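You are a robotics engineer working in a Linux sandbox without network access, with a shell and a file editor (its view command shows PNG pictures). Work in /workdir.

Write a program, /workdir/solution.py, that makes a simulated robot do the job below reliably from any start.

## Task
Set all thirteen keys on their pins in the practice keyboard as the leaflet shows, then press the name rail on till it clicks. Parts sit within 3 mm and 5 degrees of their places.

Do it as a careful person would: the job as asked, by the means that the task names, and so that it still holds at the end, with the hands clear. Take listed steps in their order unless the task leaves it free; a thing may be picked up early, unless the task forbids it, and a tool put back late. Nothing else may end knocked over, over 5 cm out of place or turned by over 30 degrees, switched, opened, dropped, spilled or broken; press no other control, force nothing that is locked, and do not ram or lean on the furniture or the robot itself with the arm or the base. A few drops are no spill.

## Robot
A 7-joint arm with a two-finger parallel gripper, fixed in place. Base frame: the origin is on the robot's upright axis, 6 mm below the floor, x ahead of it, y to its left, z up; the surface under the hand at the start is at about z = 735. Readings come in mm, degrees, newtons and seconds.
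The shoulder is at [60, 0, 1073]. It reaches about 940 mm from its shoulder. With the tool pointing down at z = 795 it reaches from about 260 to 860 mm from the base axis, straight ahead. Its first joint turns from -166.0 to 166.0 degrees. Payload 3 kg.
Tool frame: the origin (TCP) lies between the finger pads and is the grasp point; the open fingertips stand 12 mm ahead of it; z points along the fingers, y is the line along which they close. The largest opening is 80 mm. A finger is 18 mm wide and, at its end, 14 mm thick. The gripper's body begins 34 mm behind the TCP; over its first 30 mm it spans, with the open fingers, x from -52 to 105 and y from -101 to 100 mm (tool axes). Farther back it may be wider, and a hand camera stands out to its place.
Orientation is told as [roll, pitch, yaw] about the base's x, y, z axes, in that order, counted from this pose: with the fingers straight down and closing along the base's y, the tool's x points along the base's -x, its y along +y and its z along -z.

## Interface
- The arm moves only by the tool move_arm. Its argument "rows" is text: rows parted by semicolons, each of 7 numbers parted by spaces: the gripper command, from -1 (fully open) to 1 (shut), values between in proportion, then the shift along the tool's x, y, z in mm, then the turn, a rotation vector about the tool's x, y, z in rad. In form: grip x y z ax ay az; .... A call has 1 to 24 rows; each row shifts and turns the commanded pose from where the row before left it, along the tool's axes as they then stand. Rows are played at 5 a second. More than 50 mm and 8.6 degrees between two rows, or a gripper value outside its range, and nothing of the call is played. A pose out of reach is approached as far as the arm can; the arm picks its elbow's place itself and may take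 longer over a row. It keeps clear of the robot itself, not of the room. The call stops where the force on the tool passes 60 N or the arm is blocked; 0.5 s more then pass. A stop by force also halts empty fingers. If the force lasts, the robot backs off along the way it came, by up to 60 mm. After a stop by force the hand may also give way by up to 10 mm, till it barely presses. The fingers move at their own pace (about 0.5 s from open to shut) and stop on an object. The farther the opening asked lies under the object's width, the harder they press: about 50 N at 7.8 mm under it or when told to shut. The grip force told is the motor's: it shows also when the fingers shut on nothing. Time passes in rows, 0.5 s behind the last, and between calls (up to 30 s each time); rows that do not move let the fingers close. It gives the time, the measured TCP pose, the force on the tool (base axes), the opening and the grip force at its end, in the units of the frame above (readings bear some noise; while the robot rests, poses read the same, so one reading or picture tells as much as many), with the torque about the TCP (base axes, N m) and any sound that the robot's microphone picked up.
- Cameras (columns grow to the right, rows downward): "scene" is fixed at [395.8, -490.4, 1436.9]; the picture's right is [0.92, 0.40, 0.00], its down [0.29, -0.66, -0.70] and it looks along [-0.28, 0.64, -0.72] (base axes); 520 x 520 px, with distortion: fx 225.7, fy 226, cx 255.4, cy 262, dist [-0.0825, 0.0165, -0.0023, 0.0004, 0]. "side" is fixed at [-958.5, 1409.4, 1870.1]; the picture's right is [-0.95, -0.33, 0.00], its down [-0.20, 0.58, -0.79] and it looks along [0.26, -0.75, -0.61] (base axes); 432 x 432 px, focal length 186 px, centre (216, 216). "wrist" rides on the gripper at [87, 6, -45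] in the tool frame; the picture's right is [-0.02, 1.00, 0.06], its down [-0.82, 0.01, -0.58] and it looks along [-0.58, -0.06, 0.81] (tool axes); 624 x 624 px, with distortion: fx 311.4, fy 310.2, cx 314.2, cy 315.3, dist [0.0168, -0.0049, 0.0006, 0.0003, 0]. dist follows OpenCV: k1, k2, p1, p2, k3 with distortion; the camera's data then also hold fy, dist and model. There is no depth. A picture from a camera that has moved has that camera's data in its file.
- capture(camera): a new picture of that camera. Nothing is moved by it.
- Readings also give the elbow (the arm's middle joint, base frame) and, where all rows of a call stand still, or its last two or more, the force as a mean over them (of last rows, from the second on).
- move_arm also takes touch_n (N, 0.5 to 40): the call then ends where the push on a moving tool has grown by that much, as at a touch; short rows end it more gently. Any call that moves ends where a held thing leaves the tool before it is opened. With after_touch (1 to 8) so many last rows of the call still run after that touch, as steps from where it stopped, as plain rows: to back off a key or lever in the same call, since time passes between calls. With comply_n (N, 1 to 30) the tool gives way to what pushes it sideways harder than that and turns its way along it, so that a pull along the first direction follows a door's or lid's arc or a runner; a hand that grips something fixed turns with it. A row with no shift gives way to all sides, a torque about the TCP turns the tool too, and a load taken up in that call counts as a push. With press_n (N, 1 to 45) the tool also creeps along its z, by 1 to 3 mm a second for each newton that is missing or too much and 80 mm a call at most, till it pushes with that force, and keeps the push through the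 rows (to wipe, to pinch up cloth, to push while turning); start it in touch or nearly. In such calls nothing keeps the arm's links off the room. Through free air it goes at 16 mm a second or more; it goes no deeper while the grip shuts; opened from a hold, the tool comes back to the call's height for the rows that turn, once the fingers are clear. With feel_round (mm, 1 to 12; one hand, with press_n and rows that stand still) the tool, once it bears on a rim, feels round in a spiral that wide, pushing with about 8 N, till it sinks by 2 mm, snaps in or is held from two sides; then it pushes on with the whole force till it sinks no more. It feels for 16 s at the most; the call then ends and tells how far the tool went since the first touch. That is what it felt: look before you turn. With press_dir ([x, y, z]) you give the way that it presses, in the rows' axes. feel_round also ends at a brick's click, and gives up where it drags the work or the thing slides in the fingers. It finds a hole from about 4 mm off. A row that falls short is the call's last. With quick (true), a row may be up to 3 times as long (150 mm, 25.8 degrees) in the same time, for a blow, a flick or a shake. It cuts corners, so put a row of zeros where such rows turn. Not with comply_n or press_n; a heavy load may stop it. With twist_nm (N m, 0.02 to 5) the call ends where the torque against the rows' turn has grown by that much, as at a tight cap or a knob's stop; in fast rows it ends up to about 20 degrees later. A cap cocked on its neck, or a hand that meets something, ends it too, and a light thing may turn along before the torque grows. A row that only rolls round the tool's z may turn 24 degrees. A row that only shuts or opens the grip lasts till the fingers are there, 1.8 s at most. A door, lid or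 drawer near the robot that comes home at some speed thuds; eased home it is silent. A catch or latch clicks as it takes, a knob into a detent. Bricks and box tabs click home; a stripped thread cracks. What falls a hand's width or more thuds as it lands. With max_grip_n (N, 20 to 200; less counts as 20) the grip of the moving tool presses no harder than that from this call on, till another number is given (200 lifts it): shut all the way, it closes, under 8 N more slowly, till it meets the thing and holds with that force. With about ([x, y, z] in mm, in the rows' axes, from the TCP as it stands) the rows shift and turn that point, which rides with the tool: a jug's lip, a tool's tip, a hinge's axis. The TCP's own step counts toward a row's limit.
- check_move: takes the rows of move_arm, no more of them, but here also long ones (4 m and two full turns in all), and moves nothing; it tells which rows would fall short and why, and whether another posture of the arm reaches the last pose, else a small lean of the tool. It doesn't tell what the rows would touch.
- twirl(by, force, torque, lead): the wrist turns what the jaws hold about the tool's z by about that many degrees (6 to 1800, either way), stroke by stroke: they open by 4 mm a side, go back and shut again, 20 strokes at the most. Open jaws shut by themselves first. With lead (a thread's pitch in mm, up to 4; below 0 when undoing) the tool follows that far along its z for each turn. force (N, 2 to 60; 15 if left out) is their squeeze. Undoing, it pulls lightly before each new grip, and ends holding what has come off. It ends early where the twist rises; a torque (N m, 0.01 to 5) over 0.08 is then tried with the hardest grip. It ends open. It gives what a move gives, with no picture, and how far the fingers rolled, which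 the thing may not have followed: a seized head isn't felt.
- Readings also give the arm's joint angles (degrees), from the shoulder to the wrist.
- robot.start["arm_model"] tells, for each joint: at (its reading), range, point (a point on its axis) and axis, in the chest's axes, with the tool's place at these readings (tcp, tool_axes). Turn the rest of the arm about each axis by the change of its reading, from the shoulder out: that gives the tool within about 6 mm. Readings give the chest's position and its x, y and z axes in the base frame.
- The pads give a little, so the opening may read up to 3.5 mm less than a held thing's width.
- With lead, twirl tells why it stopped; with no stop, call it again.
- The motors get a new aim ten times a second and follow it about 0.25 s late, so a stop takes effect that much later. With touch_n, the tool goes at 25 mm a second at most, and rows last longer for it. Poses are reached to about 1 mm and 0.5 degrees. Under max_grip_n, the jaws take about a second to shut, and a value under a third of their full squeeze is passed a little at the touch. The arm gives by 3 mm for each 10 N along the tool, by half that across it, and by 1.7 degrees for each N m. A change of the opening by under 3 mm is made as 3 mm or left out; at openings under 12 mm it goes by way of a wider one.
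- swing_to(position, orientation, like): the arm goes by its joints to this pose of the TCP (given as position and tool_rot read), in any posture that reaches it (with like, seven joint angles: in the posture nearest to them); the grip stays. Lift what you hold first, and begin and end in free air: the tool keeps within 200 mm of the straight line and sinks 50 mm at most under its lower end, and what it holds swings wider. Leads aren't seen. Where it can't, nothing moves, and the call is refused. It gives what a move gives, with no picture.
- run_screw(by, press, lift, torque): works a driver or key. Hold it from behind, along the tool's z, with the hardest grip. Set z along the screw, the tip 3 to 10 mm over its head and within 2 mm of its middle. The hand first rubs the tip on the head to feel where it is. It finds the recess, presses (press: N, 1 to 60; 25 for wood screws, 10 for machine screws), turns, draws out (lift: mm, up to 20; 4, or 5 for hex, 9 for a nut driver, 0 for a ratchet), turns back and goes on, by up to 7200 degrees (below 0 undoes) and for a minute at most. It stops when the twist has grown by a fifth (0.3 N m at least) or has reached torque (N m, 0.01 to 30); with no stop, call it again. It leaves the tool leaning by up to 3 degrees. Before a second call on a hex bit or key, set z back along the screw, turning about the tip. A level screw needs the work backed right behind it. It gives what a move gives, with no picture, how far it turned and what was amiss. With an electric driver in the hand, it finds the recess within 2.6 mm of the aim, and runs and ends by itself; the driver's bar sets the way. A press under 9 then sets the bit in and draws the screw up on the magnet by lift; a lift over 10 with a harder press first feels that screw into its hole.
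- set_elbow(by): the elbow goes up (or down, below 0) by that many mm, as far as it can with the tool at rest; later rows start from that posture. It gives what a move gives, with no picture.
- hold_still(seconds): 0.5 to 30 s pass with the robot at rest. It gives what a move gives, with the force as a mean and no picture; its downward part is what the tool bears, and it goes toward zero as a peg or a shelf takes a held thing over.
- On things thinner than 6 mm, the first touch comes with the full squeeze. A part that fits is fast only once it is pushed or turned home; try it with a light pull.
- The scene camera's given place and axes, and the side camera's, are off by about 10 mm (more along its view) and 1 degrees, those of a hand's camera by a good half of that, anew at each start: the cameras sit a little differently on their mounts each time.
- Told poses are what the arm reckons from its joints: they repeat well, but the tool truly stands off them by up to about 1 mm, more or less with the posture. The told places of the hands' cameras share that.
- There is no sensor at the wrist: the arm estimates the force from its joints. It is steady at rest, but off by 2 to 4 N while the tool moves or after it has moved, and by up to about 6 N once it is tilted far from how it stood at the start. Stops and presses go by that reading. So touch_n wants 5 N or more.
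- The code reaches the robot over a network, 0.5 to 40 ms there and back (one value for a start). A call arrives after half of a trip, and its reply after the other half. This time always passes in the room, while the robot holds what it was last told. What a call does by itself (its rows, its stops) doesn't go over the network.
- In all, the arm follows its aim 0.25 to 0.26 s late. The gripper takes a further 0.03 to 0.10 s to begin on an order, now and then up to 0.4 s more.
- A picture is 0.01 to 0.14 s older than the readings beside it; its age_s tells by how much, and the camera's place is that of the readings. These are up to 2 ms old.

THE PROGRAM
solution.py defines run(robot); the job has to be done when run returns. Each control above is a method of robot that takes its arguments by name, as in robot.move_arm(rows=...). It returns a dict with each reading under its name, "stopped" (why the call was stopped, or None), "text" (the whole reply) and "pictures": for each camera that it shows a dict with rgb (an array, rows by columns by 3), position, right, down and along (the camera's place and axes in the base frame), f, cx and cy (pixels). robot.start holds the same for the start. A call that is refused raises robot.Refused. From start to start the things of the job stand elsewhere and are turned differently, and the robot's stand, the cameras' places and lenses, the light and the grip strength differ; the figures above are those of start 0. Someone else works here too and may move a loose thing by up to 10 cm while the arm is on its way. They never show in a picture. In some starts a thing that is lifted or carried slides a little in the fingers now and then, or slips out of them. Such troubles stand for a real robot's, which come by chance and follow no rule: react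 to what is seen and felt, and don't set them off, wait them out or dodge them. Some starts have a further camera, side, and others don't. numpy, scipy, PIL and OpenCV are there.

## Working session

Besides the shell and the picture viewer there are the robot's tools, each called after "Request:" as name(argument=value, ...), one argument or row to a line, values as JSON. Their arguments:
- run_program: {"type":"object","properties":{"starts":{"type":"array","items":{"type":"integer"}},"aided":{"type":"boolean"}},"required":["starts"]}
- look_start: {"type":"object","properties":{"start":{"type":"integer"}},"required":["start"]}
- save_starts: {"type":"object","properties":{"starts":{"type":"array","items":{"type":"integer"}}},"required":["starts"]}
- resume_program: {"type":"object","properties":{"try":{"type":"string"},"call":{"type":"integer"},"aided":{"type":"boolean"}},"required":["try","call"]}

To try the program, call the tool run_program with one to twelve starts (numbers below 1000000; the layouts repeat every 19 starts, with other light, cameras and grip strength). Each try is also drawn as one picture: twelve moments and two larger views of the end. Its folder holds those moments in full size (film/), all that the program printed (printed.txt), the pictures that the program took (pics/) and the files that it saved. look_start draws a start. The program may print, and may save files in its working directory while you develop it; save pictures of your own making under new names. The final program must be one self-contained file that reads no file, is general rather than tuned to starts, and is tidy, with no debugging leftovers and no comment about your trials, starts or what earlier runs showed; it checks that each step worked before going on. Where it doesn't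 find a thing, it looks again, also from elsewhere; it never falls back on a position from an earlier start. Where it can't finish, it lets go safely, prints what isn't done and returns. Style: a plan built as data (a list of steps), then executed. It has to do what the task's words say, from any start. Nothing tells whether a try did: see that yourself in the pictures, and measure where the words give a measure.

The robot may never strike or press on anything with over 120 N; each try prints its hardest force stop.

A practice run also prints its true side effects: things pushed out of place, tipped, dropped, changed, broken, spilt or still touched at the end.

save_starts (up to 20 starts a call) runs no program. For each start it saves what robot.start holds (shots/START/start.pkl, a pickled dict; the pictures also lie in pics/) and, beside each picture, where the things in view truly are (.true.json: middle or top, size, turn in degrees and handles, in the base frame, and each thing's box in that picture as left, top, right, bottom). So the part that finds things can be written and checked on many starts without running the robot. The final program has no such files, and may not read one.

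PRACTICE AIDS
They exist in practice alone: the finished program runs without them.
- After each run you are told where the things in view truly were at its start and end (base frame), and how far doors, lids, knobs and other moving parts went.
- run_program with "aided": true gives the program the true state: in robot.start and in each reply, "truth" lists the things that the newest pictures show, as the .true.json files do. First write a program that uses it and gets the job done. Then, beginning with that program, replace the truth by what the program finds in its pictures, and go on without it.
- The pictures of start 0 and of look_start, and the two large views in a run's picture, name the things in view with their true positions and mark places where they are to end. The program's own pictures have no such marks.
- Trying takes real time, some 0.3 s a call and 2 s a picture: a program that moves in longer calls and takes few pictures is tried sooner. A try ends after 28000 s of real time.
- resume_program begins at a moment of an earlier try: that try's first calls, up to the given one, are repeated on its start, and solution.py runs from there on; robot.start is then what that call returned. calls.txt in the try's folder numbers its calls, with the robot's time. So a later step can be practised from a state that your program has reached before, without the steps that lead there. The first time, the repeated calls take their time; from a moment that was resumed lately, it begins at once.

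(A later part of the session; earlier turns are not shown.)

```bash
cd /workdir && cat src/d_fit.py src/e_find.py
```

```text
# ---------------------------------------------------------------- fitting bodies to pictures

FREE = (10, 10, 10, 10, 10, 10)


def edge_matches(body, views, others, reach, step):
    """For the body's visible edge points: pixels per unit of its twist, pixels to go, clearness."""
    places, ways, _ = body.shape.edges(step)
    places, ways = apply(body.T, places), ways @ body.T[:3, :3].T
    found = [(np.zeros((0, 6)), np.zeros(0), np.zeros(0))]
    for view in views:
        seen = view.sees(places, [body, *others])
        if seen.any():
            points = places[seen]
            pixels, normals = view.edge_normals(points, ways[seen])
            nudged = view.project(points + 0.1 * body.T[:3, :3].T[:, None])
            gain = 10 * ((nudged - pixels) * normals).sum(2).T
            lever = np.radians(np.cross(apply(inverse(body.T), points), gain))
            span = np.clip(reach * np.linalg.norm(gain, axis=1), 1.5, 30)
            found.append((np.c_[gain, lever], *view.nearest_edges(pixels, normals, span)))
    return [np.concatenate(column) for column in zip(*found)]


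def fit(body, views, others=(), reaches=(4, 3, 2, 1.5, 1), doubt=FREE, step=5):
    """Moves the body onto the pictures' edges; doubt is how unsure its pose is, as a twist.

    Gives the moved body and the share of its visible edges that the pictures confirm.
    """
    first, firmness, share = body.T, 1 / np.square(doubt, dtype=float), 0.0
    for reach in reaches:
        rates, gaps, clear = edge_matches(body, views, others, reach, step)
        if len(gaps) < 12:
            return body, 0.0
        slack = np.maximum(0.4 * reach * np.linalg.norm(rates[:, :3], axis=1), 0.5)
        pull, change = firmness * twist_of(inverse(body.T) @ first), np.zeros(6)
        for _ in range(4):
            weights = 0.3 * clear / (1 + ((gaps - rates @ change) / slack) ** 2) / slack ** 2
            change = np.linalg.solve(rates.T @ (weights[:, None] * rates) + np.diag(firmness),
                                     rates.T @ (weights * gaps) + pull)
        body = body.at(body.T @ twist(change))
        share = float(np.mean(clear * (np.abs(gaps - rates @ change) < 2 * slack)))
    return body, share


def hues(colours):
    """Colours as two numbers that do not depend on the brightness."""
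    logs = np.log(np.asarray(colours, float) + 25)
    return logs @ np.array([[0.707, 0.408], [-0.707, 0.408], [0.0, -0.816]])


def find_frame(view, shape, level, fitted=()):
    """Finds the frame by its row of coloured dots, which lies at about this level.

    fitted are the parts in it, with poses in the frame. Gives the frame, or None.
    """
    dots = np.array([middle for _, middle, _ in shape.discs])
    pitch, grid = dots[1, 0] - dots[0, 0], np.arange(-640, 640, 2.0)
    plane = np.c_[lattice(grid, grid) + view.eye[:2], np.full(len(grid) ** 2, level)]
    pixels = view.project(plane)
    flat = (read_image(view.image, pixels) * view.frames(pixels)[:, None]).reshape(len(grid), -1, 3)
    tint = flat - 0.7 * flat.mean(2, keepdims=True)
    blob = np.linalg.norm(cv2.GaussianBlur(tint, None, 2) - cv2.GaussianBlur(tint, None, 4), axis=2)
    peaks = np.flatnonzero((blob == cv2.dilate(blob, np.ones((7, 7)))) & (blob > 3))
    spots = plane[peaks[np.argsort(-blob.flat[peaks])[:400]]]
    apart = np.linalg.norm(spots[:, None] - spots, axis=2) / (4 * pitch)
    i, j = np.nonzero((apart > 0.82) & (apart < 1.2))
    if len(i) == 0:
        return None
    strides = np.tile((spots[j] - spots[i]) / 4, (4, 1))
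    middles = np.tile(spots[i], (4, 1)) + strides * np.repeat([0.5, 1.5, 2.5, 3.5], len(i))[:, None]
    ring = np.array([[4.5, 0, 0], [-4.5, 0, 0], [0, 4.5, 0], [0, -4.5, 0]])
    rows = middles[:, None] + strides[:, None] * (np.arange(8) - 3.5)[:, None]
    seen, wanted = hues(view.colours(rows[:, :, None] + ring).mean(2)), hues(DOT_COLOURS)
    seen, wanted = (seen - seen.mean(1, keepdims=True)).reshape(-1, 16), (wanted - wanted.mean(0)).ravel()
    likeness = seen @ unit(wanted) / np.hypot(np.linalg.norm(seen, axis=1), 0.3)
    best, best_share = None, 0.42
    for k in np.argsort(-likeness)[:8]:
        if likeness[k] > 0.6 and best_share < 0.55:
            middle = view.eye + (middles[k] - view.eye) * pitch / np.linalg.norm(strides[k])
            T = pose(place=middle) @ turn(z=heading(strides[k])) @ shift(*-dots.mean(0))
            frame, share = fit(Body("frame", shape, T), [view], [part.at(T @ part.T) for part in fitted],
                               (6, 5, 4, 3, 2, 1.5, 1, 1), (10, 10, 10, 1, 1, 5))
            if share > best_share:
                best, best_share = frame, share
    return best


def solve_mount(views, frames):
    """From the unscaled frame as found in each view: the mount's error, the frame's pose, its
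    scale, and by how much each view disagrees."""
    marks = lattice([-80, 80], [-120, 40], [30])
    seen = [apply(inverse(view.T) @ frame.T, marks) for view, frame in zip(views, frames)]

    def misses(x):
        wanted = apply(frames[0].T @ twist(x[6:12]), x[12] * marks)
        return np.array([apply(view.told @ twist(x[:6]), x[12] * points) - wanted
                         for view, points in zip(views, seen)])

    x = least_squares(lambda x: np.r_[misses(x).ravel(), 0.05 * x[:3], 0.5 * x[3:6]],
                      np.r_[np.zeros(12), 1.0], loss="soft_l1", f_scale=0.5).x
    return twist(x[:6]), frames[0].T @ twist(x[6:12]), x[12], np.linalg.norm(misses(x), axis=2).mean(1)


# ---------------------------------------------------------------- finding loose parts

CELL = np.array([1.5, 2.0, 2.0])
CERTAIN, SURE, LIKELY, POSSIBLE = 0.47, 0.42, 0.35, 0.25  # how well the pictures bear out a fit
LIGHT_PAINTS = ("ivory", "wood")
POSTURES = [turn(z=flip) @ turn(y=roll) for flip in (0, 180) for roll in (0, 90, 180, -90)]


def kind_of(name):
    return "natural" if name in NATURALS else name


def upper_roll(part):
    """The roll, from the part's top, to the long face that lies uppermost."""
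    return max((0, 90, 180, -90), key=lambda roll: (part.T @ turn(y=roll))[2, 2])


def stands(part):
    return abs(part.T[2, 1]) > 0.8


class Sighting:
    """A view without the known bodies, and the long straight edges that are left in it."""

    def __init__(self, view, known):
        self.view, size = view, view.image.shape[1::-1]
        grid = lattice(*(np.arange(1.5, count, 4) for count in size))
        clear = view.sees(view.eye + 2000 * view.rays(grid), known).reshape(-1, (size[1] + 2) // 4).T
        clear = cv2.erode(cv2.resize(clear.astype(np.uint8), size), np.ones((7, 7))) > 0
        self.matrix = np.r_[np.c_[np.diag(view.focal), view.centre], [[0, 0, 1]]]
        self.image = cv2.undistort(np.where(clear[..., None], view.image, np.float32("nan")), self.matrix, view.lens)
        logs = (105 * np.log(1 + view.image / 25)).astype(np.uint8)
        found = [cv2.createLineSegmentDetector().detect(logs[:, :, channel].copy())[0] for channel in (0, 1)]
        ends = np.concatenate([np.zeros((1, 1, 4))] + [f for f in found if f is not None]).reshape(-1, 2, 2)
        column, row = np.clip(ends.mean(1), 0, np.subtract(size, 1)).astype(int).T
        keep = (np.linalg.norm(ends[:, 0] - ends[:, 1], axis=1) > 0.11 * view.focal[0]) & clear[row, column]
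        self.rays = view.rays(ends).reshape(-1, 2, 3)[keep]
        self.normals, self.middles = unit(np.cross(self.rays[:, 0], self.rays[:, 1])), unit(self.rays.sum(1))

    def confirms(self, lines):
        """Which lines in space, each given by its two ends, lie on one of the edges."""
        ends = unit(lines - self.view.eye)
        on = (np.abs(ends @ self.normals.T) < 0.005).all(1)
        within = unit(ends.sum(1)) @ self.middles.T > (self.middles * self.rays[:, 0]).sum(1)
        return (on & within).any(1)

    def layers(self, origin, counts):
        """The colours that the picture gives to a block of cells, by z, y and x."""
        P = self.matrix @ (inverse(self.view.T) @ origin)[:3] * [*CELL, 1]
        return np.array([cv2.warpPerspective(self.image, np.c_[P[:, :2], P[:, 3] + k * P[:, 2]], tuple(counts[:2]),
                                             flags=cv2.INTER_LINEAR | cv2.WARP_INVERSE_MAP, borderValue=(np.nan,) * 3)
                         for k in range(counts[2])])


def lines_in_space(sightings, level):
    """Straight edges near the table that several views agree on, the surest first, each with an eye."""
    found = []
    for own in sightings:
        lines, sources = [np.zeros((0, 2, 3))], [np.zeros(0, int)]
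        for other in sightings:
            depths = (other.normals @ (other.view.eye - own.view.eye)) / (own.rays @ other.normals.T + 1e-9)
            heights = own.view.eye[2] + depths * own.rays[:, :, 2:] - level
            i, j = np.nonzero(((heights > -4) & (heights < 110) & (depths > 0) & (depths < 560)).all(1)
                              & (np.abs(own.normals @ other.normals.T) < 0.985))
            lines.append(own.view.eye + depths[i, :, j][..., None] * own.rays[i])
            sources.append(i)
        lines, sources = np.concatenate(lines), np.concatenate(sources)
        lengths = np.linalg.norm(lines[:, 1] - lines[:, 0], axis=1)
        slopes = np.abs(lines[:, 1, 2] - lines[:, 0, 2]) / lengths
        keep = (lengths > 40) & (lengths < 255) & (slopes < 0.5)
        lines, sources, lengths, slopes = lines[keep], sources[keep], lengths[keep], slopes[keep]
        votes = sum(other.confirms(lines) for other in sightings)
        worth = (votes + lengths / 150 - np.minimum(20 * slopes, 1)
                 - np.minimum(np.abs(lines[:, :, 2].mean(1) - level - 22) / 25, 1))
        for source in np.unique(sources[votes > 1]):
            best = np.where((sources == source) & (votes > 1), worth, -9).argmax()
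            found.append((worth[best], lines[best], own.view.eye))
    return [entry[1:] for entry in sorted(found, key=lambda entry: -entry[0])]


def evidence(sightings, origin, counts, grey):
    """For each cell of a block, how much it looks like an edge along y, an edge along x, and light."""
    total, seen = 0, 0
    for sighting in sightings:
        colours = sighting.layers(origin, counts)
        bright = colours @ np.float32([1 / 3] * 3)
        marks = []
        for axis in (2, 1):
            change = np.roll(colours, 1, axis) - np.roll(colours, -1, axis)
            contrast = (change * change) @ np.float32([1, 1, 1]) / (17 + bright) ** 2
            marks.append(contrast / (contrast + 0.06))
        marks = np.array([*marks, np.tanh(3 * np.log((bright + 1) / np.float32(grey)))])
        valid = np.isfinite(marks)
        total, seen = total + np.where(valid, marks, 0), seen + valid.astype(np.float32)
    return total / np.maximum(seen, 2)


@functools.lru_cache(None)
def stencil(shape, posture):
    """What the shape, lying so, asks of a block's evidence: rows of (mark, z, y, x), and weights."""
    body = Body("", shape, POSTURES[posture])
    places, ways, _ = shape.edges(12)
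    places, ways = apply(body.T, places), np.abs(ways @ body.T[:3, :3].T)
    upper = (body.distance(places + UP) > 0.5) & ~body.hides(1000 * UP, places + UP) & (ways[:, 2] < 0.1)
    places, crosswise = places[upper], (ways[upper, 0] > ways[upper, 1]).astype(int)
    weights = np.array([0.55, 0.45])[crosswise] / np.bincount(crosswise)[crosswise]
    faces, lightness = upper_faces(body, 40)
    cells = np.round((np.r_[places, faces] - body.corners.min(0)) / CELL).astype(int)
    return (np.c_[np.r_[crosswise, np.full(len(faces), 2)], cells[:, ::-1]],
            np.r_[weights, 0.15 * lightness / len(faces)])


def upper_faces(body, step):
    """Points along the middle of the faces that lie uppermost, with 1 for light paint, -1 for dark."""
    up = np.argmax(np.abs(body.T[2, :3]) * [1, 0, 1])
    points, lightness = [], []
    for paint, low, high in zip(body.shape.paints, body.shape.low, body.shape.high):
        for y in spaced(max(low[1], body.shape.least[1] + 28), min(high[1], body.shape.most[1] - 20), step):
            point = np.array([low[0] + high[0], 2 * y, low[2] + high[2]]) / 2
            point[up] = high[up] if body.T[2, up] > 0 else low[up]
            points.append(point)
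            lightness.append(1 if paint in LIGHT_PAINTS else -1)
    return apply(body.T, points), np.array(lightness)


def guesses_along(line, sightings, shapes, grey):
    """The ways for a part to have this line as an edge, each with a score, the likeliest first."""
    along, length = unit(line[1] - line[0]), np.linalg.norm(line[1] - line[0])
    across = unit(np.cross(along, UP))
    half = np.ceil([42, 256 - length / 2, 42] / CELL).astype(int)
    origin = pose(np.c_[across, along, np.cross(across, along)], line.mean(0)) @ shift(*-half * CELL)
    counts, play = 2 * half - [0, 0, 5], np.round([4, 10 - length / 2, 5] / CELL).astype(int)
    marks, guesses = evidence(sightings, origin, counts, grey), []
    for (name, shape), posture in itertools.product(shapes.items(), range(len(POSTURES))):
        cells, weights = stencil(shape, posture)
        size = cells[:, :0:-1].max(0)
        first = np.maximum(half - size - play, 0)
        wide, long, high = np.minimum(half + play + 1, counts - size) - first
        if long > 0 and (name != "rail" or posture < 2):
            scores = sum(np.float32(weight) * marks[mark, z:z + high, y:y + long, x:x + wide]
                         for (mark, z, y, x), weight in zip(cells + [0, *first[::-1]], weights))
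            corner = CELL * (first + np.unravel_index(scores.argmax(), scores.shape)[::-1])
            lying = Body(name, shape, POSTURES[posture])
            guesses.append((scores.max(), lying.at(origin @ shift(*corner - lying.corners.min(0)) @ lying.T)))
    return sorted(guesses, key=lambda guess: -guess[0])


def judge(body, views, others):
    """How surely, from 0 to 1, the pictures show the body, and how much of them it explains."""
    places, ways, _ = body.shape.edges(4)
    long = np.abs(ways[:, 1]) > 0.999
    places, ways = apply(body.T, places), ways @ body.T[:3, :3].T
    hits, looks = np.zeros(len(places)), np.zeros(len(places))
    for view in views:
        seen = view.sees(places, [body, *others])
        if seen.any():
            slack = np.maximum(0.5 * view.focal[0] / np.linalg.norm(places[seen] - view.eye, axis=1), 1)
            gaps, clear = view.nearest_edges(*view.edge_normals(places[seen], ways[seen]), 2 * slack)
            hits[seen] += clear * np.exp(-0.5 * (gaps / slack) ** 2)
            looks[seen] += 1
    shares = [hits[group].sum() / (looks[group].sum() + 0.1 * group.sum()) for group in (long, ~long)]
    return float(np.sqrt(np.prod(shares))), float((hits - 0.25 * looks) @ np.where(long, 1, 3))


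def best_fit(guesses, views, others, reaches, doubt, favour=1.0):
    """Fits each guess to the views. Gives the one that explains most of them, and how sure that is.

    The first guess counts favour times as much.
    """
    fits = [fit(guess, views, others, reaches, doubt, 3)[0] for guess in guesses]
    sureness, explained = np.transpose([judge(body, views, others) for body in fits])
    explained[0] *= favour
    return fits[explained.argmax()], sureness[explained.argmax()]


def twins(part, shapes):
    """All ways for a part of this kind to have its long bar where this one has it."""
    def bar(shape):
        longest = np.argmax((shape.high - shape.low)[:, 1])
        return shift(*(shape.low + shape.high)[longest] * [0.5, 0, 0.5])

    return [Body(name, shape, part.T @ bar(part.shape) @ posture @ inverse(bar(shape)))
            for name, shape in shapes.items() if kind_of(name) == kind_of(part.name) for posture in POSTURES]


def find_in_fingers(held, views, others):
    """Finds a held part, last known at this pose on the tool, that may have slid or turned since.

    Gives it with its pose on the tool now, and how sure that is.
    """
    pads, view = shift(z=FINGERTIP - 3), views[-1]
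    doubt = (1, 4, 3, 3, 0.7, 0.5) if abs(held.T[1, 0]) > 0.5 else (3, 4, 1, 0.5, 0.7, 3)
    best = (-np.inf, held, 0.0)
    for x, z, tilt in itertools.product(range(-15, 16, 5), (0, 2.5), range(-24, 25, 4)):
        guess = held.at(view.tool @ pads @ shift(x, 0, z) @ turn(y=tilt) @ inverse(pads) @ held.T)
        part = fit(guess, [view], (), (3, 2, 1.5, 1, 0.7, 0.5, 0.4)[2 * (x == z == tilt == 0):], doubt, 3)[0]
        found = part.at(inverse(view.tool) @ part.T)
        slide = twist_of(inverse(pads) @ found.T @ inverse(held.T) @ pads)
        if found.distance(lattice([-6, 6], [0], [3, FINGERTIP - 1])).min() < 0 and slide[2] > -8:
            sureness, explained = np.mean([judge(found.at(each.tool @ found.T), [each], others) for each in views], 0)
            worth = explained * (1 - min(0.05 * np.linalg.norm(slide[[0, 2, 4]]), 0.25))
            best = max(best, (worth, found, sureness), key=lambda entry: entry[0])
    return best[1:]


def find_parts(sightings, known, shapes, wanted, level, grey, enough):
    """Looks for loose parts of the wanted kinds; grey lies between the light paints and the dark.

    Naturals come back under the name of a key of like outline.
    """
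    views, wanted = [sighting.view for sighting in sightings], list(wanted)
    found, tried = [], []
    for line, eye in lines_in_space(sightings, level):
        middle = line.mean(0)
        if not wanted or len(tried) > 20 + 6 * len(views):
            break
        if any(part.hides(eye, np.array([2 * middle - eye]), grown=5)[0] for part in found):
            continue
        if any(body.distance(line).max() < 3 for body in known):
            continue
        if any(np.abs(np.cross(line - old[0], unit(old[1] - old[0]))).max() < 8
               and np.linalg.norm(middle - old.mean(0)) < 60 for old in tried):
            continue
        tried.append(line)
        outlines = {name: shapes[name] for name in ("C", "D", "E", "high C", "sharp", "rail")}
        near = nearest_views(views, middle)
        guesses = guesses_along(line, [s for s in sightings if s.view in near], outlines, grey)
        guesses = [part for score, part in guesses[:9] if score > max(0.6, guesses[0][0] - 0.12)
                   and part.corners[:, 2].min() > level - BOARD_THICKNESS - 5]
        if guesses:
            part, _ = best_fit(guesses, near, known + found, (3, 2, 1.5, 1), (3, 3, 3, 2, 8, 2))
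            part, sureness = best_fit(twins(part, outlines), near, known + found, (2, 1), (2,) * 6)
            if sureness > enough and kind_of(part.name) in wanted and is_real(part, near, known + found, level, grey):
                wanted.remove(kind_of(part.name))
                found.append(part)
    return found


def overlaps(part, others):
    return any(other.distance(part.core()).min() < 0 for other in others)


def is_real(part, views, others, level, grey):
    """Whether a part can rest at this pose, rather than being made up of other things' edges."""
    places = part.shape.edges(4)[0]
    points = apply(part.T, places)
    gaps = np.min([other.distance(points) for other in others], axis=0)
    borne = places[np.minimum(gaps, points[:, 2] - level) < 3.5, 1]
    if overlaps(part, others) or gaps.min() < -3.5 or len(borne) == 0:
        return False
    if part.name == "sharp" and gaps.min() < 3.5 and np.median(cap_brightness(part, views)) > grey:
        return False
    return abs(part.T[2, 1]) > 0.99 or borne.min() < 30 and borne.max() > -30


def differ(body, other, limit):
    """Whether two poses of a body are farther apart than so many mm or degrees."""
    return np.abs(twist_of(inverse(body.T) @ other.T)).max() > limit


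def nearest_views(views, place, count=6):
    return sorted((view for view in views if view.frames(view.project(place), -60)),
                  key=lambda view: np.linalg.norm(view.eye - place))[:count]


def name_costs(key, views, others, shapes):
    """How badly each natural's outline and dot colour suit this key."""
    views = nearest_views(views, key.place)
    explained = np.array([judge(fit(Body(name, shapes[name], key.T), views, others, (2, 1), (2,) * 6)[0],
                                views, others)[1] for name in NATURALS])
    costs = 5 * (1 - explained / max(explained.max(), 1))
    _, middle, radius = key.shape.discs[0]
    ring = [middle + 0.72 * radius * turn(z=angle)[:3, 0] for angle in range(0, 360, 30)]
    points = apply(key.T, [middle + [0, 2.3 * radius, 0], *ring])
    tints = [hues(view.colours(points)) for view in views
             if view.sees(points, others).all() and unit(view.eye - points[0]) @ key.T[:3, 2] > 0.25]
    if tints:
        tint = np.median([tint[1:] - tint[0] for tint in tints], axis=(0, 1))
        costs += np.minimum([angle_between(tint, hue) / 40 for hue in hues(DOT_COLOURS)], 2)
    return costs


def cap_brightness(sharp, views):
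    """How light a sharp's cap looks in each view. An empty slot has like edges, but not its black."""
    low, high = sharp.shape.low[-1], sharp.shape.high[-1]
    sides = apply(sharp.T, lattice([low[0] + 1.5, high[0] - 1.5], spaced(low[1], high[1], 10), [high[2] - 1]))
    return [view.colours(sides).reshape(2, -1).mean(1).max() for view in views]


def rail_uprightness(rail, views, others):
    """Above 0 where the name stands above the rail's middle and the holes are on its underside."""
    half, votes = rail.shape.most, 0.0
    for view, side in itertools.product(views, (-1, 1)):
        towards = unit(view.eye - rail.place) @ rail.T[:3, :3]
        weights = np.maximum(side * towards - 0.25, 0) * 300 / np.linalg.norm(view.eye - rail.place)
        heights = np.linspace(-0.65, 0.65, 27)
        name = apply(rail.T, half * lattice([1.01 * side], np.linspace(-0.5, 0.5, 60), heights))
        if weights[0] > 0 and view.sees(name, others).all():
            profile = np.log(view.colours(name)[:, 1] + 25).reshape(60, -1).mean(0)
            votes += weights[0] * 2 * np.mean(profile * np.sign(heights))
        spots = apply(rail.T, half * lattice([0], [-0.913, 0.913, -0.83, 0.83], [1.01 * side]))
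        if weights[2] > 0 and view.sees(spots, others).all():
            logs = np.log(view.colours(spots).mean(1) + 25)
            votes -= weights[2] * side * (np.mean(logs[2:] - logs[:2]) - 0.08)
    return votes
```

```bash
cd /workdir && cat src/g_arm.py src/h_eye.py src/i_scene.py
```

```text
# ---------------------------------------------------------------- the arm

PLAY = np.array([0.8, 0.8, 0.5, 0.3, 0.3, 0.3])  # how far the tool wanders in the slack of the joints


class Setback(Exception):
    """A step did not go as planned."""


class Arm:
    """Moves the tool by poses in the base frame."""

    def __init__(self, robot):
        self.robot, self.state, self.model = robot, robot.start, robot.start["arm_model"]
        self.chest = np.array(self.state["chest position"], float)
        self.shoulder = self.chest + self.model["point"][0]
        self.aim, self.asked, self.clicked = self.pose, 80.0, False
        self.hub = self.aim[:3, 3]  # a place over the table with room all round

    @property
    def pose(self):
        axes = Rotation.from_euler("xyz", self.state["tool_rot"], degrees=True).as_matrix()
        return pose(axes, self.state["position"]) @ POINTING_DOWN

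    @property
    def opening(self):
        return float(self.state["opening"])

    def to_polar(self, T):
        """A pose as bearing, radius and height round the first joint, spin, and two of lean."""
        out = T[:3, 3] - self.shoulder
        axes = (turn(z=-heading(out)) @ T)[:3, :3]
        lean = unit(np.cross(-UP, axes[:, 2])) * angle_between(-UP, axes[:, 2])
        spin = wrap(heading(-turn(*-lean)[:3, :3] @ axes[:, 0]) - 45) + 45
        return np.array([heading(out), np.hypot(*out[:2]), T[2, 3], spin, *lean[:2]])

    def from_polar(self, polar):
        bearing, radius, height, spin, *lean = polar
        return (shift(*self.shoulder[:2], height) @ turn(z=bearing) @ shift(radius)
                @ turn(*lean) @ turn(z=spin) @ POINTING_DOWN)

    def stretch(self, T):
        """About how far the wrist is from the shoulder at this pose."""
        flange = apply(T, [0, 0, -207]) - self.shoulder
        side = unit(np.cross(UP, flange))
        return float(np.linalg.norm(flange + 88 * unit(np.cross(side, T[:3, 2]))))

    def eased(self, T, spare=0):
        """This pose, moved towards or away from the robot till it is in reach with so much to spare."""
        bearing, radius, *rest = self.to_polar(T)
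        radius = max(radius, 130 + 207 * T[:3, 2] @ turn(z=bearing)[:3, 0])
        for _ in range(25):
            T = self.from_polar([bearing, radius, *rest])
            stretch = self.stretch(T)
            excess = stretch - np.clip(stretch, 200 + spare, 713 - spare)
            if abs(excess) < 0.5:
                break
            radius -= excess
        return T

    def _forward(self, joints):
        T, points, axes = pose(place=self.chest), [], []
        for angle, at, point, axis in zip(joints, *(self.model[key] for key in ("at", "point", "axis"))):
            points.append(apply(T, point))
            axes.append(T[:3, :3] @ axis)
            R = turn(*(angle - at) * np.array(axis))[:3, :3]
            T = T @ pose(R, point - R @ point)
        T = T @ pose(np.transpose(self.model["tool_axes"]), self.model["tcp"])
        return T, np.r_[np.radians(np.cross(axes, T[:3, 3] - points)).T, 4 * np.transpose(axes)]

    def posture(self, T):
        """Joint angles, elbow up and clear of the joints' ends, that reach this pose, or None."""
        bearing, _, _, spin, _, _ = self.to_polar(T)
        if not (195 < self.stretch(T) < 714 and -112 < spin < 203):
            return None
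        low, high = np.transpose(self.model["range"]) + np.outer([1, -1], [5, 5, 120, 2, 50, 6, 5])
        joints = np.array([bearing, 20, 0, 120, 0, 40, -spin])
        for count in range(40):
            now, rates = self._forward(joints)
            miss = np.r_[T[:3, 3] - now[:3, 3], 4 * twist_of(T @ inverse(now))[3:]]
            if np.linalg.norm(miss) < 1:
                return joints
            ease = np.array([1, 1, 0.05 if count < 12 else 1, 1, 1, 1, 1])[:, None] * rates.T
            change = ease @ np.linalg.solve(rates @ ease + 0.05 * np.eye(6), miss)
            joints = np.clip(joints + change * min(1, 25 / np.abs(change).max()), low, high)
        return None

    def reaches(self, *poses):
        return all(self.posture(T) is not None for T in poses)

    def play(self, poses, rest=0, **options):
        """Goes through the poses, one a row. Gives False where the arm stopped before the last."""
        poses = list(poses)
        poses += [poses[-1] if poses else self.aim] * rest
        for first in range(0, len(poses), 24):
            rows = []
            for T in poses[first:first + 24]:
                change = twist_of(inverse(self.aim) @ T)
                row = [1 - self.asked / 40, *change[:3], *np.radians(change[3:])]
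                rows.append(" ".join(f"{value:.5f}" for value in row))
                self.aim = T
            try:
                self.state = self.robot.move_arm(rows="; ".join(rows), **options)
            except self.robot.Refused as refusal:
                self.aim = self.pose
                raise Setback(f"a move was refused: {refusal}") from refusal
            self.clicked |= bool(re.search("heard:.*(snap|click)", self.state["text"]))
            if self.state["stopped"] or "out of reach" in self.state["text"]:
                self.aim = self.pose
                return False
        return True

    @staticmethod
    def steps(path, pace):
        """Cuts a path, a pose for each number from 0 to 1, into rows of at most this length."""
        count = 1
        while True:
            poses = [path(k / count) for k in range(count + 1)]
            changes = np.array([twist_of(inverse(a) @ b) for a, b in zip(poses, poses[1:])])
            excess = max(np.linalg.norm(changes[:, :3], axis=1).max() / pace,
                         np.linalg.norm(changes[:, 3:], axis=1).max() / 8)
            if excess <= 1:
                return poses[1:] if excess > 1e-4 else []
            if count > 400:
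                raise Setback("no smooth way to a pose")
            count = max(count + 1, int(count * excess))

    def straight(self, start, goal, pace=40):
        change = twist_of(inverse(start) @ goal)
        return self.steps(lambda share: start @ twist(share * change), pace)

    def crossing(self, start, goal, pace=45):
        """Rows that turn the tool the way that its last joint allows, nearing the hub while it turns."""
        a, b = self.to_polar(start), self.to_polar(goal)

        def path(share):
            polar, place = a + share * (b - a), (start + share * (goal - start))[:2, 3]
            inwards = self.hub[:2] - place
            detour = np.sin(np.pi * share) * min(abs(b[3] - a[3]), 120) / 2
            out = place + detour * inwards / max(np.linalg.norm(inwards), 100) - self.shoulder[:2]
            polar[:2] = heading(out), np.hypot(*out)
            return self.eased(self.from_polar(polar))

        return self.steps(path, pace)

    def go(self, rows, rest=1):
        """Plays rows through free air, and learns from where the tool comes to rest."""
        if not self.play(rows, rest):
            raise Setback(f"the arm stopped: {self.state['stopped'] or 'out of reach'}")
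        miss = twist_of(inverse(self.aim) @ self.pose)
        self.aim = self.aim @ twist(miss - 0.7 * np.clip(miss, -PLAY, PLAY))

    def slide(self, goal, pace=40, rest=1):
        self.go(self.straight(self.aim, goal, pace), rest)

    def travel(self, goal, height, pace=45):
        """Rises to this height, goes over to above the goal and sinks onto it."""
        start, end = (self.eased(raised(T, max(height - T[2, 3], 0))) for T in (self.aim, goal))
        self.go(self.straight(self.aim, start, pace) + self.crossing(start, end, pace))
        self.straighten_elbow()
        self.slide(goal, pace)

    def feel(self, *goals, pace=4, touch=6):
        """Creeps through these poses. Gives False where it touched something before the last."""
        rows = [row for a, b in zip([self.aim, *goals], goals) for row in self.straight(a, b, pace)]
        return self.play(rows, rest=1, touch_n=touch)

    def ease_off(self):
        """Ends a press gently, and rises."""
        self.play([], rest=10, press_n=2)
        self.aim = self.pose
        self.slide(raised(self.aim, 30), pace=10)

    def set_opening(self, opening):
        self.asked = float(np.clip(opening, 0, 80))
        self.play([], rest=1)

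    def straighten_elbow(self):
        """Brings the elbow back up, bit by bit, where it has wandered sideways."""
        now, wanted = np.array(self.state["joint angles"]), self.posture(self.aim)
        if wanted is None or abs(wanted[2] - now[2]) < 10:
            return
        angles = Rotation.from_matrix((self.aim @ POINTING_DOWN)[:3, :3]).as_euler("xyz", degrees=True)
        for like in np.linspace(now, wanted, 2 + int(np.abs(wanted - now).max() / 30))[1:]:
            try:
                self.state = self.robot.swing_to(position=self.aim[:3, 3].tolist(),
                                                 orientation=angles.tolist(), like=like.tolist())
            except self.robot.Refused:
                break
            if self.state["stopped"]:
                self.aim = self.pose
                raise Setback(f"the arm stopped: {self.state['stopped']}")
        self.go([])


# ---------------------------------------------------------------- the wrist camera

TABLE_GUESS = 735.0
CALIBRATION_VIEWS = [  # the camera's place in the frame, the way it faces, the tool's pitch and roll
    ((0, -175, 230), 90, 0, 0), ((130, -130, 220), 140, 0, 0), ((160, -20, 230), 185, 0, 0),
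    ((70, 60, 260), 240, 10, 0), ((0, -50, 260), 90, 30, 0), ((-130, -130, 220), 40, 0, 0),
    ((-130, -30, 250), 0, 10, 0), ((-70, -150, 250), 90, 5, 20), ((70, -150, 250), 90, 5, -20),
    ((0, -250, 190), 90, -18, 0)]


class Eye:
    """Takes pictures with the wrist camera, from where they are wanted."""

    def __init__(self, arm):
        self.arm, self.mount = arm, Mount()
        picture = arm.robot.start["pictures"]["wrist"]
        self.told = inverse(arm.pose) @ View(picture, self.mount).told

    @property
    def on_tool(self):
        return self.told @ self.mount.error

    def shoot(self):
        view = View(self.arm.robot.capture(camera="wrist")["pictures"]["wrist"], self.mount)
        view.tool = view.told @ inverse(self.told)
        view.covers = [Body("hand", hand_shape(self.arm.opening), view.tool)]
        return view

    def tool_pose(self, place, facing, pitch, roll=0.0):
        """The tool's pose that has the camera at this place, or as near to it as is in easy reach."""
        T = turn(z=facing) @ turn(x=roll) @ turn(y=pitch) @ POINTING_DOWN
        return self.arm.eased(pose(place=place - apply(T, self.on_tool[:3, 3])) @ T, 20)

    def shoot_from(self, T, height):
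        self.arm.travel(T, height)
        return self.shoot()

    def look(self, place, target, height):
        """A picture of the target from about this place, with little turning of the hand."""
        spin, options = self.arm.to_polar(self.arm.aim)[3], []
        for facing, pitch in itertools.product(range(0, 360, 15), (0, 12, 24)):
            T = self.tool_pose(place, facing, pitch)
            camera = T @ self.on_tool
            aside = angle_between(camera[:3, :3] @ [0, -0.15, 1], target - camera[:3, 3])
            cost = (max(aside, 10) + 0.3 * pitch + 0.3 * np.linalg.norm(camera[:3, 3] - place)
                    + 0.1 * abs(self.arm.to_polar(T)[3] - spin))
            options.append((cost, T))
        for _, T in sorted(options, key=lambda option: option[0]):
            if self.arm.reaches(T):
                return self.shoot_from(T, height)
        raise Setback("no pose to look from")

    def search_frame(self, shape, level, fitted=()):
        """Looks down from high up, farther and farther round the robot, till the frame shows."""
        bearing = self.arm.to_polar(self.arm.aim)[0]
        for radius, aside in itertools.product((450, 600), (0, 35, -35, 70, -70, 110, -110)):
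            polar = [np.clip(bearing + aside, -130, 130), radius, level + 330, 0, 0, 15]
            view = self.shoot_from(self.arm.from_polar(polar), level + 250)
            frame = find_frame(view, shape, level + DOT_ROW_Z, fitted)
            if frame:
                shrink = (level - view.eye[2]) / (frame.place[2] - view.eye[2])
                place = view.eye + shrink * (frame.place - view.eye)
                return pose(place=place) @ turn(z=heading(frame.T[:, 0]))
        raise Setback("the key frame is not to be seen")

    def calibrate(self):
        """Finds how the camera truly sits from views all round the frame.

        Gives the frame's pose, the kit's scale and the views.
        """
        shape, level = frame_shape(1.0), TABLE_GUESS + BOARD_THICKNESS
        for _ in range(3):
            about, views, frames = self.search_frame(shape, level), [], []
            for place, facing, pitch, roll in CALIBRATION_VIEWS:
                T = self.tool_pose(apply(about, place), heading(about[:, 0]) + facing, pitch, roll)
                if self.arm.reaches(T):
                    view = self.shoot_from(T, level + 140)
                    frame = find_frame(view, shape, level + DOT_ROW_Z)
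                    if frame:
                        views.append(view)
                        frames.append(frame)
            if len(views) >= 6:
                error, T, scale, misses = solve_mount(views, frames)
                if (misses < 1.5).sum() >= max(6, len(views) - 1) and misses[-1] < 3:
                    self.mount.error = error
                    return T, scale, views
        raise Setback("the views of the key frame do not agree")


# ---------------------------------------------------------------- what lies where

SURVEY = [(-130, -230), (-330, -200), (-480, -60), (-340, 20), (-200, -20),
          (200, -20), (340, 20), (480, -60), (330, -200), (130, -230)]
WIDER_SURVEY = [(100, -60), (260, -90), (420, -130), (600, 0), (540, -240), (280, -330), (0, -330),
                (-280, -330), (-540, -240), (-600, 0), (-420, -130), (-260, -90), (-100, -60), (0, 30)]
ON_THE_BOARD = (4, 4, 0.5, 0.1, 0.1, 1.5)


def levelled(T):
    return pose(place=T[:3, 3]) @ turn(z=heading(T[:, 0]))


class Bench:
    """What the robot knows of the frame, the loose parts and the fitted ones."""

    def __init__(self, eye):
        self.eye = eye
        T, self.scale, views = eye.calibrate()
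        self.frame = Body("frame", frame_shape(self.scale), levelled(T))
        self.layout, self.level, self.shapes = self.frame.T, T[2, 3], part_shapes(self.scale)
        self.loose, self.fitted, self.name_costs = [], {}, {}
        eye.arm.hub = apply(T, [0, -30, 0])
        floor = apply(T, self.scale * lattice([-40, 0, 40], [60, 70], [21]))
        self.grey = 1.05 * np.median(np.concatenate(
            [view.colours(floor).mean(1)[view.sees(floor, [self.frame])] for view in views]))

    @property
    def keyboard(self):
        return [self.frame] + [part.at(self.frame.T @ part.T) for part in self.fitted.values()]

    def others(self, part=None):
        return self.keyboard + [other for other in self.loose if other is not part]

    @property
    def ceiling(self):
        return max(body.corners[:, 2].max() for body in self.others())

    def seat(self, place):
        return self.frame.T @ seat_of(place, self.scale)

    def in_frame(self, part):
        return (np.abs(apply(inverse(self.frame.T), part.core())) < self.frame.shape.most + [0, 0, 99]).all(1).any()

    def missing(self):
        """The kinds of the parts whose whereabouts are not known."""
        known = collections.Counter(kind_of(body.name) for body in self.others())
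        return list((collections.Counter(natural=8, sharp=5, rail=1) - known).elements())

    def look(self, x, y, target, height=300):
        """A picture of the target from above this point of the layout."""
        place = apply(self.layout, [x, y, max(height, self.ceiling - self.level + 150)])
        return self.eye.look(place, target, self.ceiling + 90)

    def track_frame(self, view, held=()):
        """Fits the frame anew. Gives False where the view does not show it about where it was."""
        whole = Body("keyboard", joined([self.frame.at(np.eye(4)), *self.fitted.values()]), self.frame.T)
        for _ in range(3):
            before = whole.corners
            whole, share = fit(whole, [view], held, (3, 2, 1.5, 1, 0.7, 0.7), ON_THE_BOARD)
            if np.abs(whole.corners - before).max() < 1.5:
                break
        if share > 0.48:
            self.frame = self.frame.at(levelled(whole.T @ shift(z=35)) @ shift(z=-35))
        return share > 0.48

    def find_frame_again(self):
        self.frame = self.frame.at(self.eye.search_frame(self.frame.shape, self.level, self.fitted.values()))
        x, y, _ = apply(inverse(self.layout), self.frame.place)
        if not self.track_frame(self.look(x, y - 170, self.frame.place, 240)):
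            raise Setback("the key frame is not to be made out")

    def track(self, part, views):
        """Fits a loose part anew, or gives False where the views do not show it.

        The part is then forgotten; one that stands in the hand's way only if several views agree.
        """
        level = np.abs(part.T[2, :3])
        doubt = np.r_[4 - 3.3 * level, 0.4 + 2 * level] if len(views) == 1 else FREE
        body = fit(part, views, self.others(part), doubt=doubt)[0]
        if judge(body, views, self.others(part))[0] < (SURE if len(views) > 1 else POSSIBLE):
            if len(views) > 1 or not stands(part):
                self.loose.remove(part)
            return False
        part.T = body.T
        return True

    def take_stock(self, views, enough=CERTAIN):
        """Checks the known parts against the views, and looks in them for the missing ones."""
        for part in list(self.loose):
            showing = [view for view in nearest_views(views, part.place)
                       if view.sees(part.core(), self.others(part)).mean() > 0.8]
            if len(showing) > 1 and np.linalg.norm(showing[1].eye - part.place) < 400:
                self.track(part, showing)
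        for blanked in (self.others, list):
            if self.missing():
                sightings = [Sighting(view, blanked()) for view in views]
                found = find_parts(sightings, self.others(), self.shapes, self.missing(), self.level, self.grey, enough)
                self.loose += found
                self.identify(found, views)

    def identify(self, parts, views):
        """Tells which side of the rail is its top, and which natural is which."""
        for part in parts:
            if part.name == "rail" and rail_uprightness(part, views, self.others(part)) < 0:
                part.T = part.T @ turn(y=180)
            if part.name in NATURALS:
                self.name_costs[part] = name_costs(part, views, self.others(part), self.shapes)
        keys = [part for part in self.loose if part.name in NATURALS]
        free = [number for number, name in enumerate(NATURALS) if name not in self.fitted]
        if keys:
            for i, j in zip(*linear_sum_assignment([self.name_costs[key][free] for key in keys])):
                keys[i].name, keys[i].shape = NATURALS[free[j]], self.shapes[NATURALS[free[j]]]

    def survey(self):
        """Looks over the board for missing parts, and then from farther round."""
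        views = []
        for points, enough in ((SURVEY, CERTAIN), (WIDER_SURVEY, CERTAIN), ((), SURE)):
            if self.missing():
                views += [self.look(x, y, apply(self.layout, [x, 0.4 * y, 0])) for x, y in points]
                self.take_stock(views[-len(points):], enough)

    def search_round(self, place):
        x, y, _ = apply(inverse(self.layout), place)
        target = apply(self.layout, [x, y, 10])
        self.take_stock([self.look(x + aside, min(y + back, 40), target, 270)
                         for aside, back in ((-130, 40), (-100, -130), (0, -40), (100, -130), (130, 40))])

    def bare_board(self):
        """Gives a function that tells how far points are from anything but the bare board."""
        xs, ys = np.arange(-560, 560, 4.0), np.arange(-320, 240, 4.0)
        grid = lattice(xs, ys, [0])
        points, back = apply(self.layout, grid), inverse(self.layout)
        views = [self.look(x, -130, apply(self.layout, [x, -30, 0]), 330) for x in (-280, 0, 280)]
        seen = np.array([view.sees(points, self.others()) for view in views])
        tints = np.array([cv2.blur(hues(view.colours(points)).reshape(len(xs), -1, 2), (3, 3)) for view in views])
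        tints = tints.reshape(len(views), -1, 2)
        board = np.median(tints[seen & (np.abs(grid) < [350, 110, 1]).all(1)], axis=0)
        bare = (seen & (np.linalg.norm(tints - board, axis=2) < 0.11)).any(0).reshape(len(xs), -1)
        room = 4 * cv2.distanceTransform(np.pad(bare[1:-1, 1:-1], 1).astype(np.uint8), cv2.DIST_L2, 3)

        def room_at(places):
            i, j, _ = np.round((apply(back, places) - grid[0]) / 4).astype(int).T
            return room[np.clip(i, 0, len(xs) - 1), np.clip(j, 0, len(ys) - 1)]

        return room_at
```

```bash
cd /workdir && cat src/j_plan.py
```

```text
# ---------------------------------------------------------------- planning grips

# Seated keys leave no room for the fingers, so a key is held by its top and falls the last bit.
KEY_DEPTH, RAIL_DEPTH = 5.5, 13.0
MARGIN = 1.5

Grip = collections.namedtuple("Grip", "T width depth cost")  # T is the tool's pose on the part
Move = collections.namedtuple("Move", "part grip tool opening goal")


def grip_on(shape, roll, y, depth, pitch, side, cost):
    """A grip over one long face, with the camera towards the head (side 1) or the tail (-1).

    Gives None where the pads would meet a step of the part.
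    """
    boxes = (shape.corners @ turn(y=roll)[:3, :3]).reshape(-1, 8, 3)
    low, high, sections = boxes.min(1), boxes.max(1), []
    for end in (y - 11 - abs(pitch) / 10, y + 11 + abs(pitch) / 10):
        here = (low[:, 1] < end) & (end <= high[:, 1])
        if not here.any():
            return None
        top = high[here, 2].max()
        here &= high[:, 2] > top - depth
        sections.append((low[here, 0].min(), high[here, 0].max(), top))
    if not np.allclose(*sections):
        return None
    left, right, top = sections[0]
    height = top - depth + FINGERTIP * np.cos(np.radians(pitch)) + 9 * abs(np.sin(np.radians(pitch)))
    T = turn(y=roll) @ shift((left + right) / 2, y, height) @ turn(x=pitch) @ turn(z=90 * side)
    return Grip(T @ POINTING_DOWN, right - left, depth, cost)


def grips_along(part, depths, places, best, sides=(1, -1)):
    """Grips at these places along the part; the place best, the first depth and side are preferred."""
    return [grip_on(part.shape, upper_roll(part), y, depth, pitch, side,
                    abs(y - best) / 20 + 0.15 * abs(pitch) + 2 * sides.index(side) + 2 * depths.index(depth))
            for y, depth, pitch, side in itertools.product(places, depths, (0, 15, -15, 30, -30), sides)]


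def grips_at_ends(part, roll, ends):
    """Slanted grips, with which a part can both lie and stand on its other end."""
    return [grip_on(part.shape, roll, end * (part.shape.most[1] - 22), depth, -end * pitch, end,
                    (part.name != "rail") * 2 * (1 - end) + abs(pitch - 45) / 10 + (20 - depth) / 4)
            for end, depth, pitch in itertools.product(ends, (18, 15, 12, 9), (45, 35))]


def touches_on(part):
    """Grips of no width: the shut fingertips just over the part's upper face."""
    grips = [grip_on(part.shape, upper_roll(part), y, 1, 0, 1, abs(y) / 20) for y in range(-80, 81, 20)]
    return [grip._replace(T=grip.T @ shift(z=-4) @ turn(z=spin), width=0)
            for grip in grips if grip for spin in (90, -90, 0, 180)]


def backed_off(tool, distance):
    """The tool, drawn back as nearly upwards as its fingers allow."""
    return pose(place=distance * unit(UP - tool[2, 1] * tool[:3, 1])) @ tool


class Planner:
    """Chooses where to take hold of a part and where to put it."""

    def __init__(self, arm, bench):
        self.arm, self.bench = arm, bench
        self.camera, self.room_at = tuple(np.round(bench.eye.told[:3, 3])), None

    def hand(self, tool, opening=80):
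        return Body("hand", hand_shape(round(opening, 1), self.camera), tool)

    def clearance(self, tool, opening, obstacles):
        """How near the hand comes to the obstacles."""
        hand = self.hand(tool, opening)
        corners, nearest = hand.corners, 100.0
        for body in obstacles:
            points = apply(body.T, np.r_[body.shape.corners, body.shape.edges(4)[0]])
            points = points[(np.linalg.norm(points - tool[:3, 3], axis=1) < 190)
                            & (points[:, 2] > corners[:, 2].min() - 5)]
            if len(points):
                nearest = min(nearest, hand.distance(points).min(), body.distance(corners).min())
        return nearest

    def overhang(self, tool):
        """A cost for reaching out over the back of the board, where the leaflet stands."""
        corners = apply(inverse(self.bench.layout), self.hand(tool).corners)
        return max((corners[:, 1] - 0.15 * corners[:, 2]).max() - 160, 0) / 8

    def hidden(self, part, tool, obstacles):
        """The share of the part that the obstacles hide from the camera."""
        eye, points = apply(tool, self.camera), part.core(5) + 5 * UP
        return np.any([body.hides(eye, points) for body in obstacles], axis=0).mean()

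    def travel_height(self, goal, held=None):
        """A height for the tool at which it clears everything on its way; held is in the tool's frame."""
        corners = np.concatenate([body.corners for body in (self.hand(np.eye(4)), held) if body])
        return self.bench.ceiling + 30 - min((corners @ T[2, :3]).min() for T in (self.arm.aim, goal))

    def allows(self, tool, grip, obstacles):
        """Whether the hand can come down to this pose and open there."""
        return (self.clearance(tool, grip.width + 8, obstacles) > MARGIN
                and self.hand(tool).corners[:, 2].min() > self.bench.level + MARGIN
                and self.arm.reaches(tool, raised(tool, 90)))

    def takes(self, part, grips, obstacles):
        """The grips that the hand can get at, best first, as moves without a goal."""
        face = part.T @ turn(y=upper_roll(part))
        lean = 0 if stands(part) else np.degrees(np.arctan2(face[2, 0], face[2, 2]))
        ways = ([(1, 4.5), (1, 2.5)] if abs(lean) < 5
                else [(0, 4.5), (0, 2.5), (0.5, 4.5), (0.5, 8), (1, 4.5), (1, 8), (1, 12)])
        floor = part.corners[:, 2].min() + MARGIN
        grips = sorted(filter(None, grips), key=lambda grip: grip.cost + self.overhang(part.T @ grip.T)
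                       + 6 * self.hidden(part, raised(part.T @ grip.T, 20), obstacles))
        for grip in grips:
            if self.clearance(part.T @ grip.T, grip.width + 4, [part]) < MARGIN:
                continue
            for righted, gap in ways:
                tool, opening = part.T @ turn(y=righted * lean) @ grip.T, grip.width + 2 * gap
                if (self.hand(tool, opening).corners[:, 2].min() > floor
                        and self.arm.reaches(tool, backed_off(tool, 50))
                        and all(self.clearance(backed_off(tool, distance), opening, [part, *obstacles]) > MARGIN
                                for distance in (0, 12, 30))):
                    yield Move(part, grip, tool, opening, None)
                    break

    def move(self, part, grips, goals, obstacles, suits=lambda placed: True):
        """The first of the grips and goals that go together, or None."""
        suited = functools.lru_cache(None)(lambda number: bool(suits(part.at(goals[number]))))
        for take in itertools.islice(self.takes(part, grips, obstacles), 30):
            for number, goal in enumerate(goals):
                tool, plays = goal @ take.grip.T, (-4, 4) if stands(part.at(goal)) else (0,)
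                if (self.overhang(tool) < 5
                        and all(self.allows(tool @ turn(y=play), take.grip, obstacles) for play in plays)
                        and suited(number)):
                    return take._replace(goal=goal)
        return None

    def seating(self, part, place, obstacles):
        """A move that takes the part straight to just above its seat, or None."""
        if stands(part) or upper_roll(part) != 0:
            return None
        seat = self.bench.seat(place)
        if place == "rail":  # it is held off its middle, so that the camera sees one end
            grips = [grip for side in (1, -1) for grip in grips_along(
                part, [RAIL_DEPTH, 8], -side * np.arange(45, 90, 10), -side * 45, [side])]
            goals = [seat, seat @ turn(z=180)]
        else:
            grips = grips_along(part, [KEY_DEPTH], range(-100, 61, 10), -40)
            goals = [raised(seat, KEY_DEPTH + MARGIN + 0.2 + extra) for extra in (0, 1, 2, 3)]
        return self.move(part, grips, goals, obstacles)

    def spots(self, part, lying):
        """Poses for the part on bare board, turned from this way of lying; the handiest first."""
        rest, options = -part.at(lying).corners[:, 2].min(), []
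        for x, y, angle in itertools.product(range(-420, 421, 20), range(-220, 41, 20), range(-150, 181, 30)):
            T = self.bench.layout @ shift(x, y, rest) @ turn(z=angle) @ lying
            room = self.room_at(part.at(T).core(5)).min()
            if room > 14:
                radius = np.hypot(*(T[:2, 3] - self.arm.shoulder[:2]))
                options.append((abs(radius - 530) / 40 - min(room, 70) / 12 + abs(angle) / 90
                                + np.linalg.norm(T[:3, 3] - part.place) / 300, x, y, angle, T))
        chosen = []
        for _, x, y, angle, T in sorted(options, key=lambda option: option[0]):
            if len(chosen) < 60 and all(angle != a or np.hypot(x - u, y - v) > 50 for u, v, a, _ in chosen):
                chosen.append((x, y, angle, T))
        return [T for *_, T in chosen]

    def laying(self, part, place, obstacles):
        """A move that lays the part flat on bare board, where it can go on from to its place."""
        if stands(part):
            roll, grips = 0, grips_at_ends(part, 0, [np.sign(part.T[2, 1])])
        else:
            roll, grips = upper_roll(part), grips_along(part, [14, 9, KEY_DEPTH], range(-100, 101, 10), -20)
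        onward = self.standing if roll else self.seating
        return self.move(part, grips, self.spots(part, turn(y=-roll)), obstacles,
                         lambda laid: place is None or onward(laid, place, obstacles))

    def standing(self, part, place, obstacles):
        """A move that stands a part on end that lies on its side or top, so that it can be laid top up."""
        if place is None or stands(part) or upper_roll(part) == 0:
            return None
        for end in (1, -1):
            move = self.move(part, grips_at_ends(part, upper_roll(part), [end]), self.spots(part, turn(x=90 * end)),
                             obstacles, lambda stood: self.laying(stood, place, obstacles))
            if move and self.overhang(move.tool) < 5:
                return move
        return None

    def clearing(self, part, place, obstacles):
        """A move that takes away a neighbour which keeps the hand from the part."""
        for other in sorted(self.bench.loose, key=lambda other: other.distance(part.core()).min()):
            if (other is not part and other.distance(part.core()).min() < 60
                    and self.laying(part, place, [body for body in obstacles if body is not other])
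                    and (move := self.laying(other, None, self.bench.others(other)))):
                return move
        return None

    def dragging(self, part, place, obstacles):
        """A move that draws the part lengthwise out of a lane too narrow for the fingers."""
        goals = []
        for end in (1, -1):
            way = unit(end * part.T[:3, 1] * [1, 1, 0])
            for distance in range(20, 181, 20):
                drawn = part.at(pose(place=distance * way) @ part.T)
                x, y, _ = apply(inverse(self.bench.layout), drawn.place + part.shape.most[1] * way)
                if overlaps(drawn, obstacles) or abs(x) > 460 or not -250 < y < 140:
                    break
                goals.append((abs(distance - 100), drawn.T))
        goals = [T for _, T in sorted(goals, key=lambda goal: goal[0])]
        return None if stands(part) or self.bench.in_frame(part) else self.move(
            part, touches_on(part), goals, obstacles, lambda drawn: self.laying(drawn, place, obstacles))

    def preparing(self, part, place):
        """A move that brings a part which cannot be seated as it lies nearer to that."""
        self.room_at = self.bench.bare_board()
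        for way in (self.standing, self.laying, self.clearing, self.dragging):
            move = way(part, place, self.bench.others(part))
            if move:
                return move
        raise Setback(f"no way to take hold of {part.name}")
```

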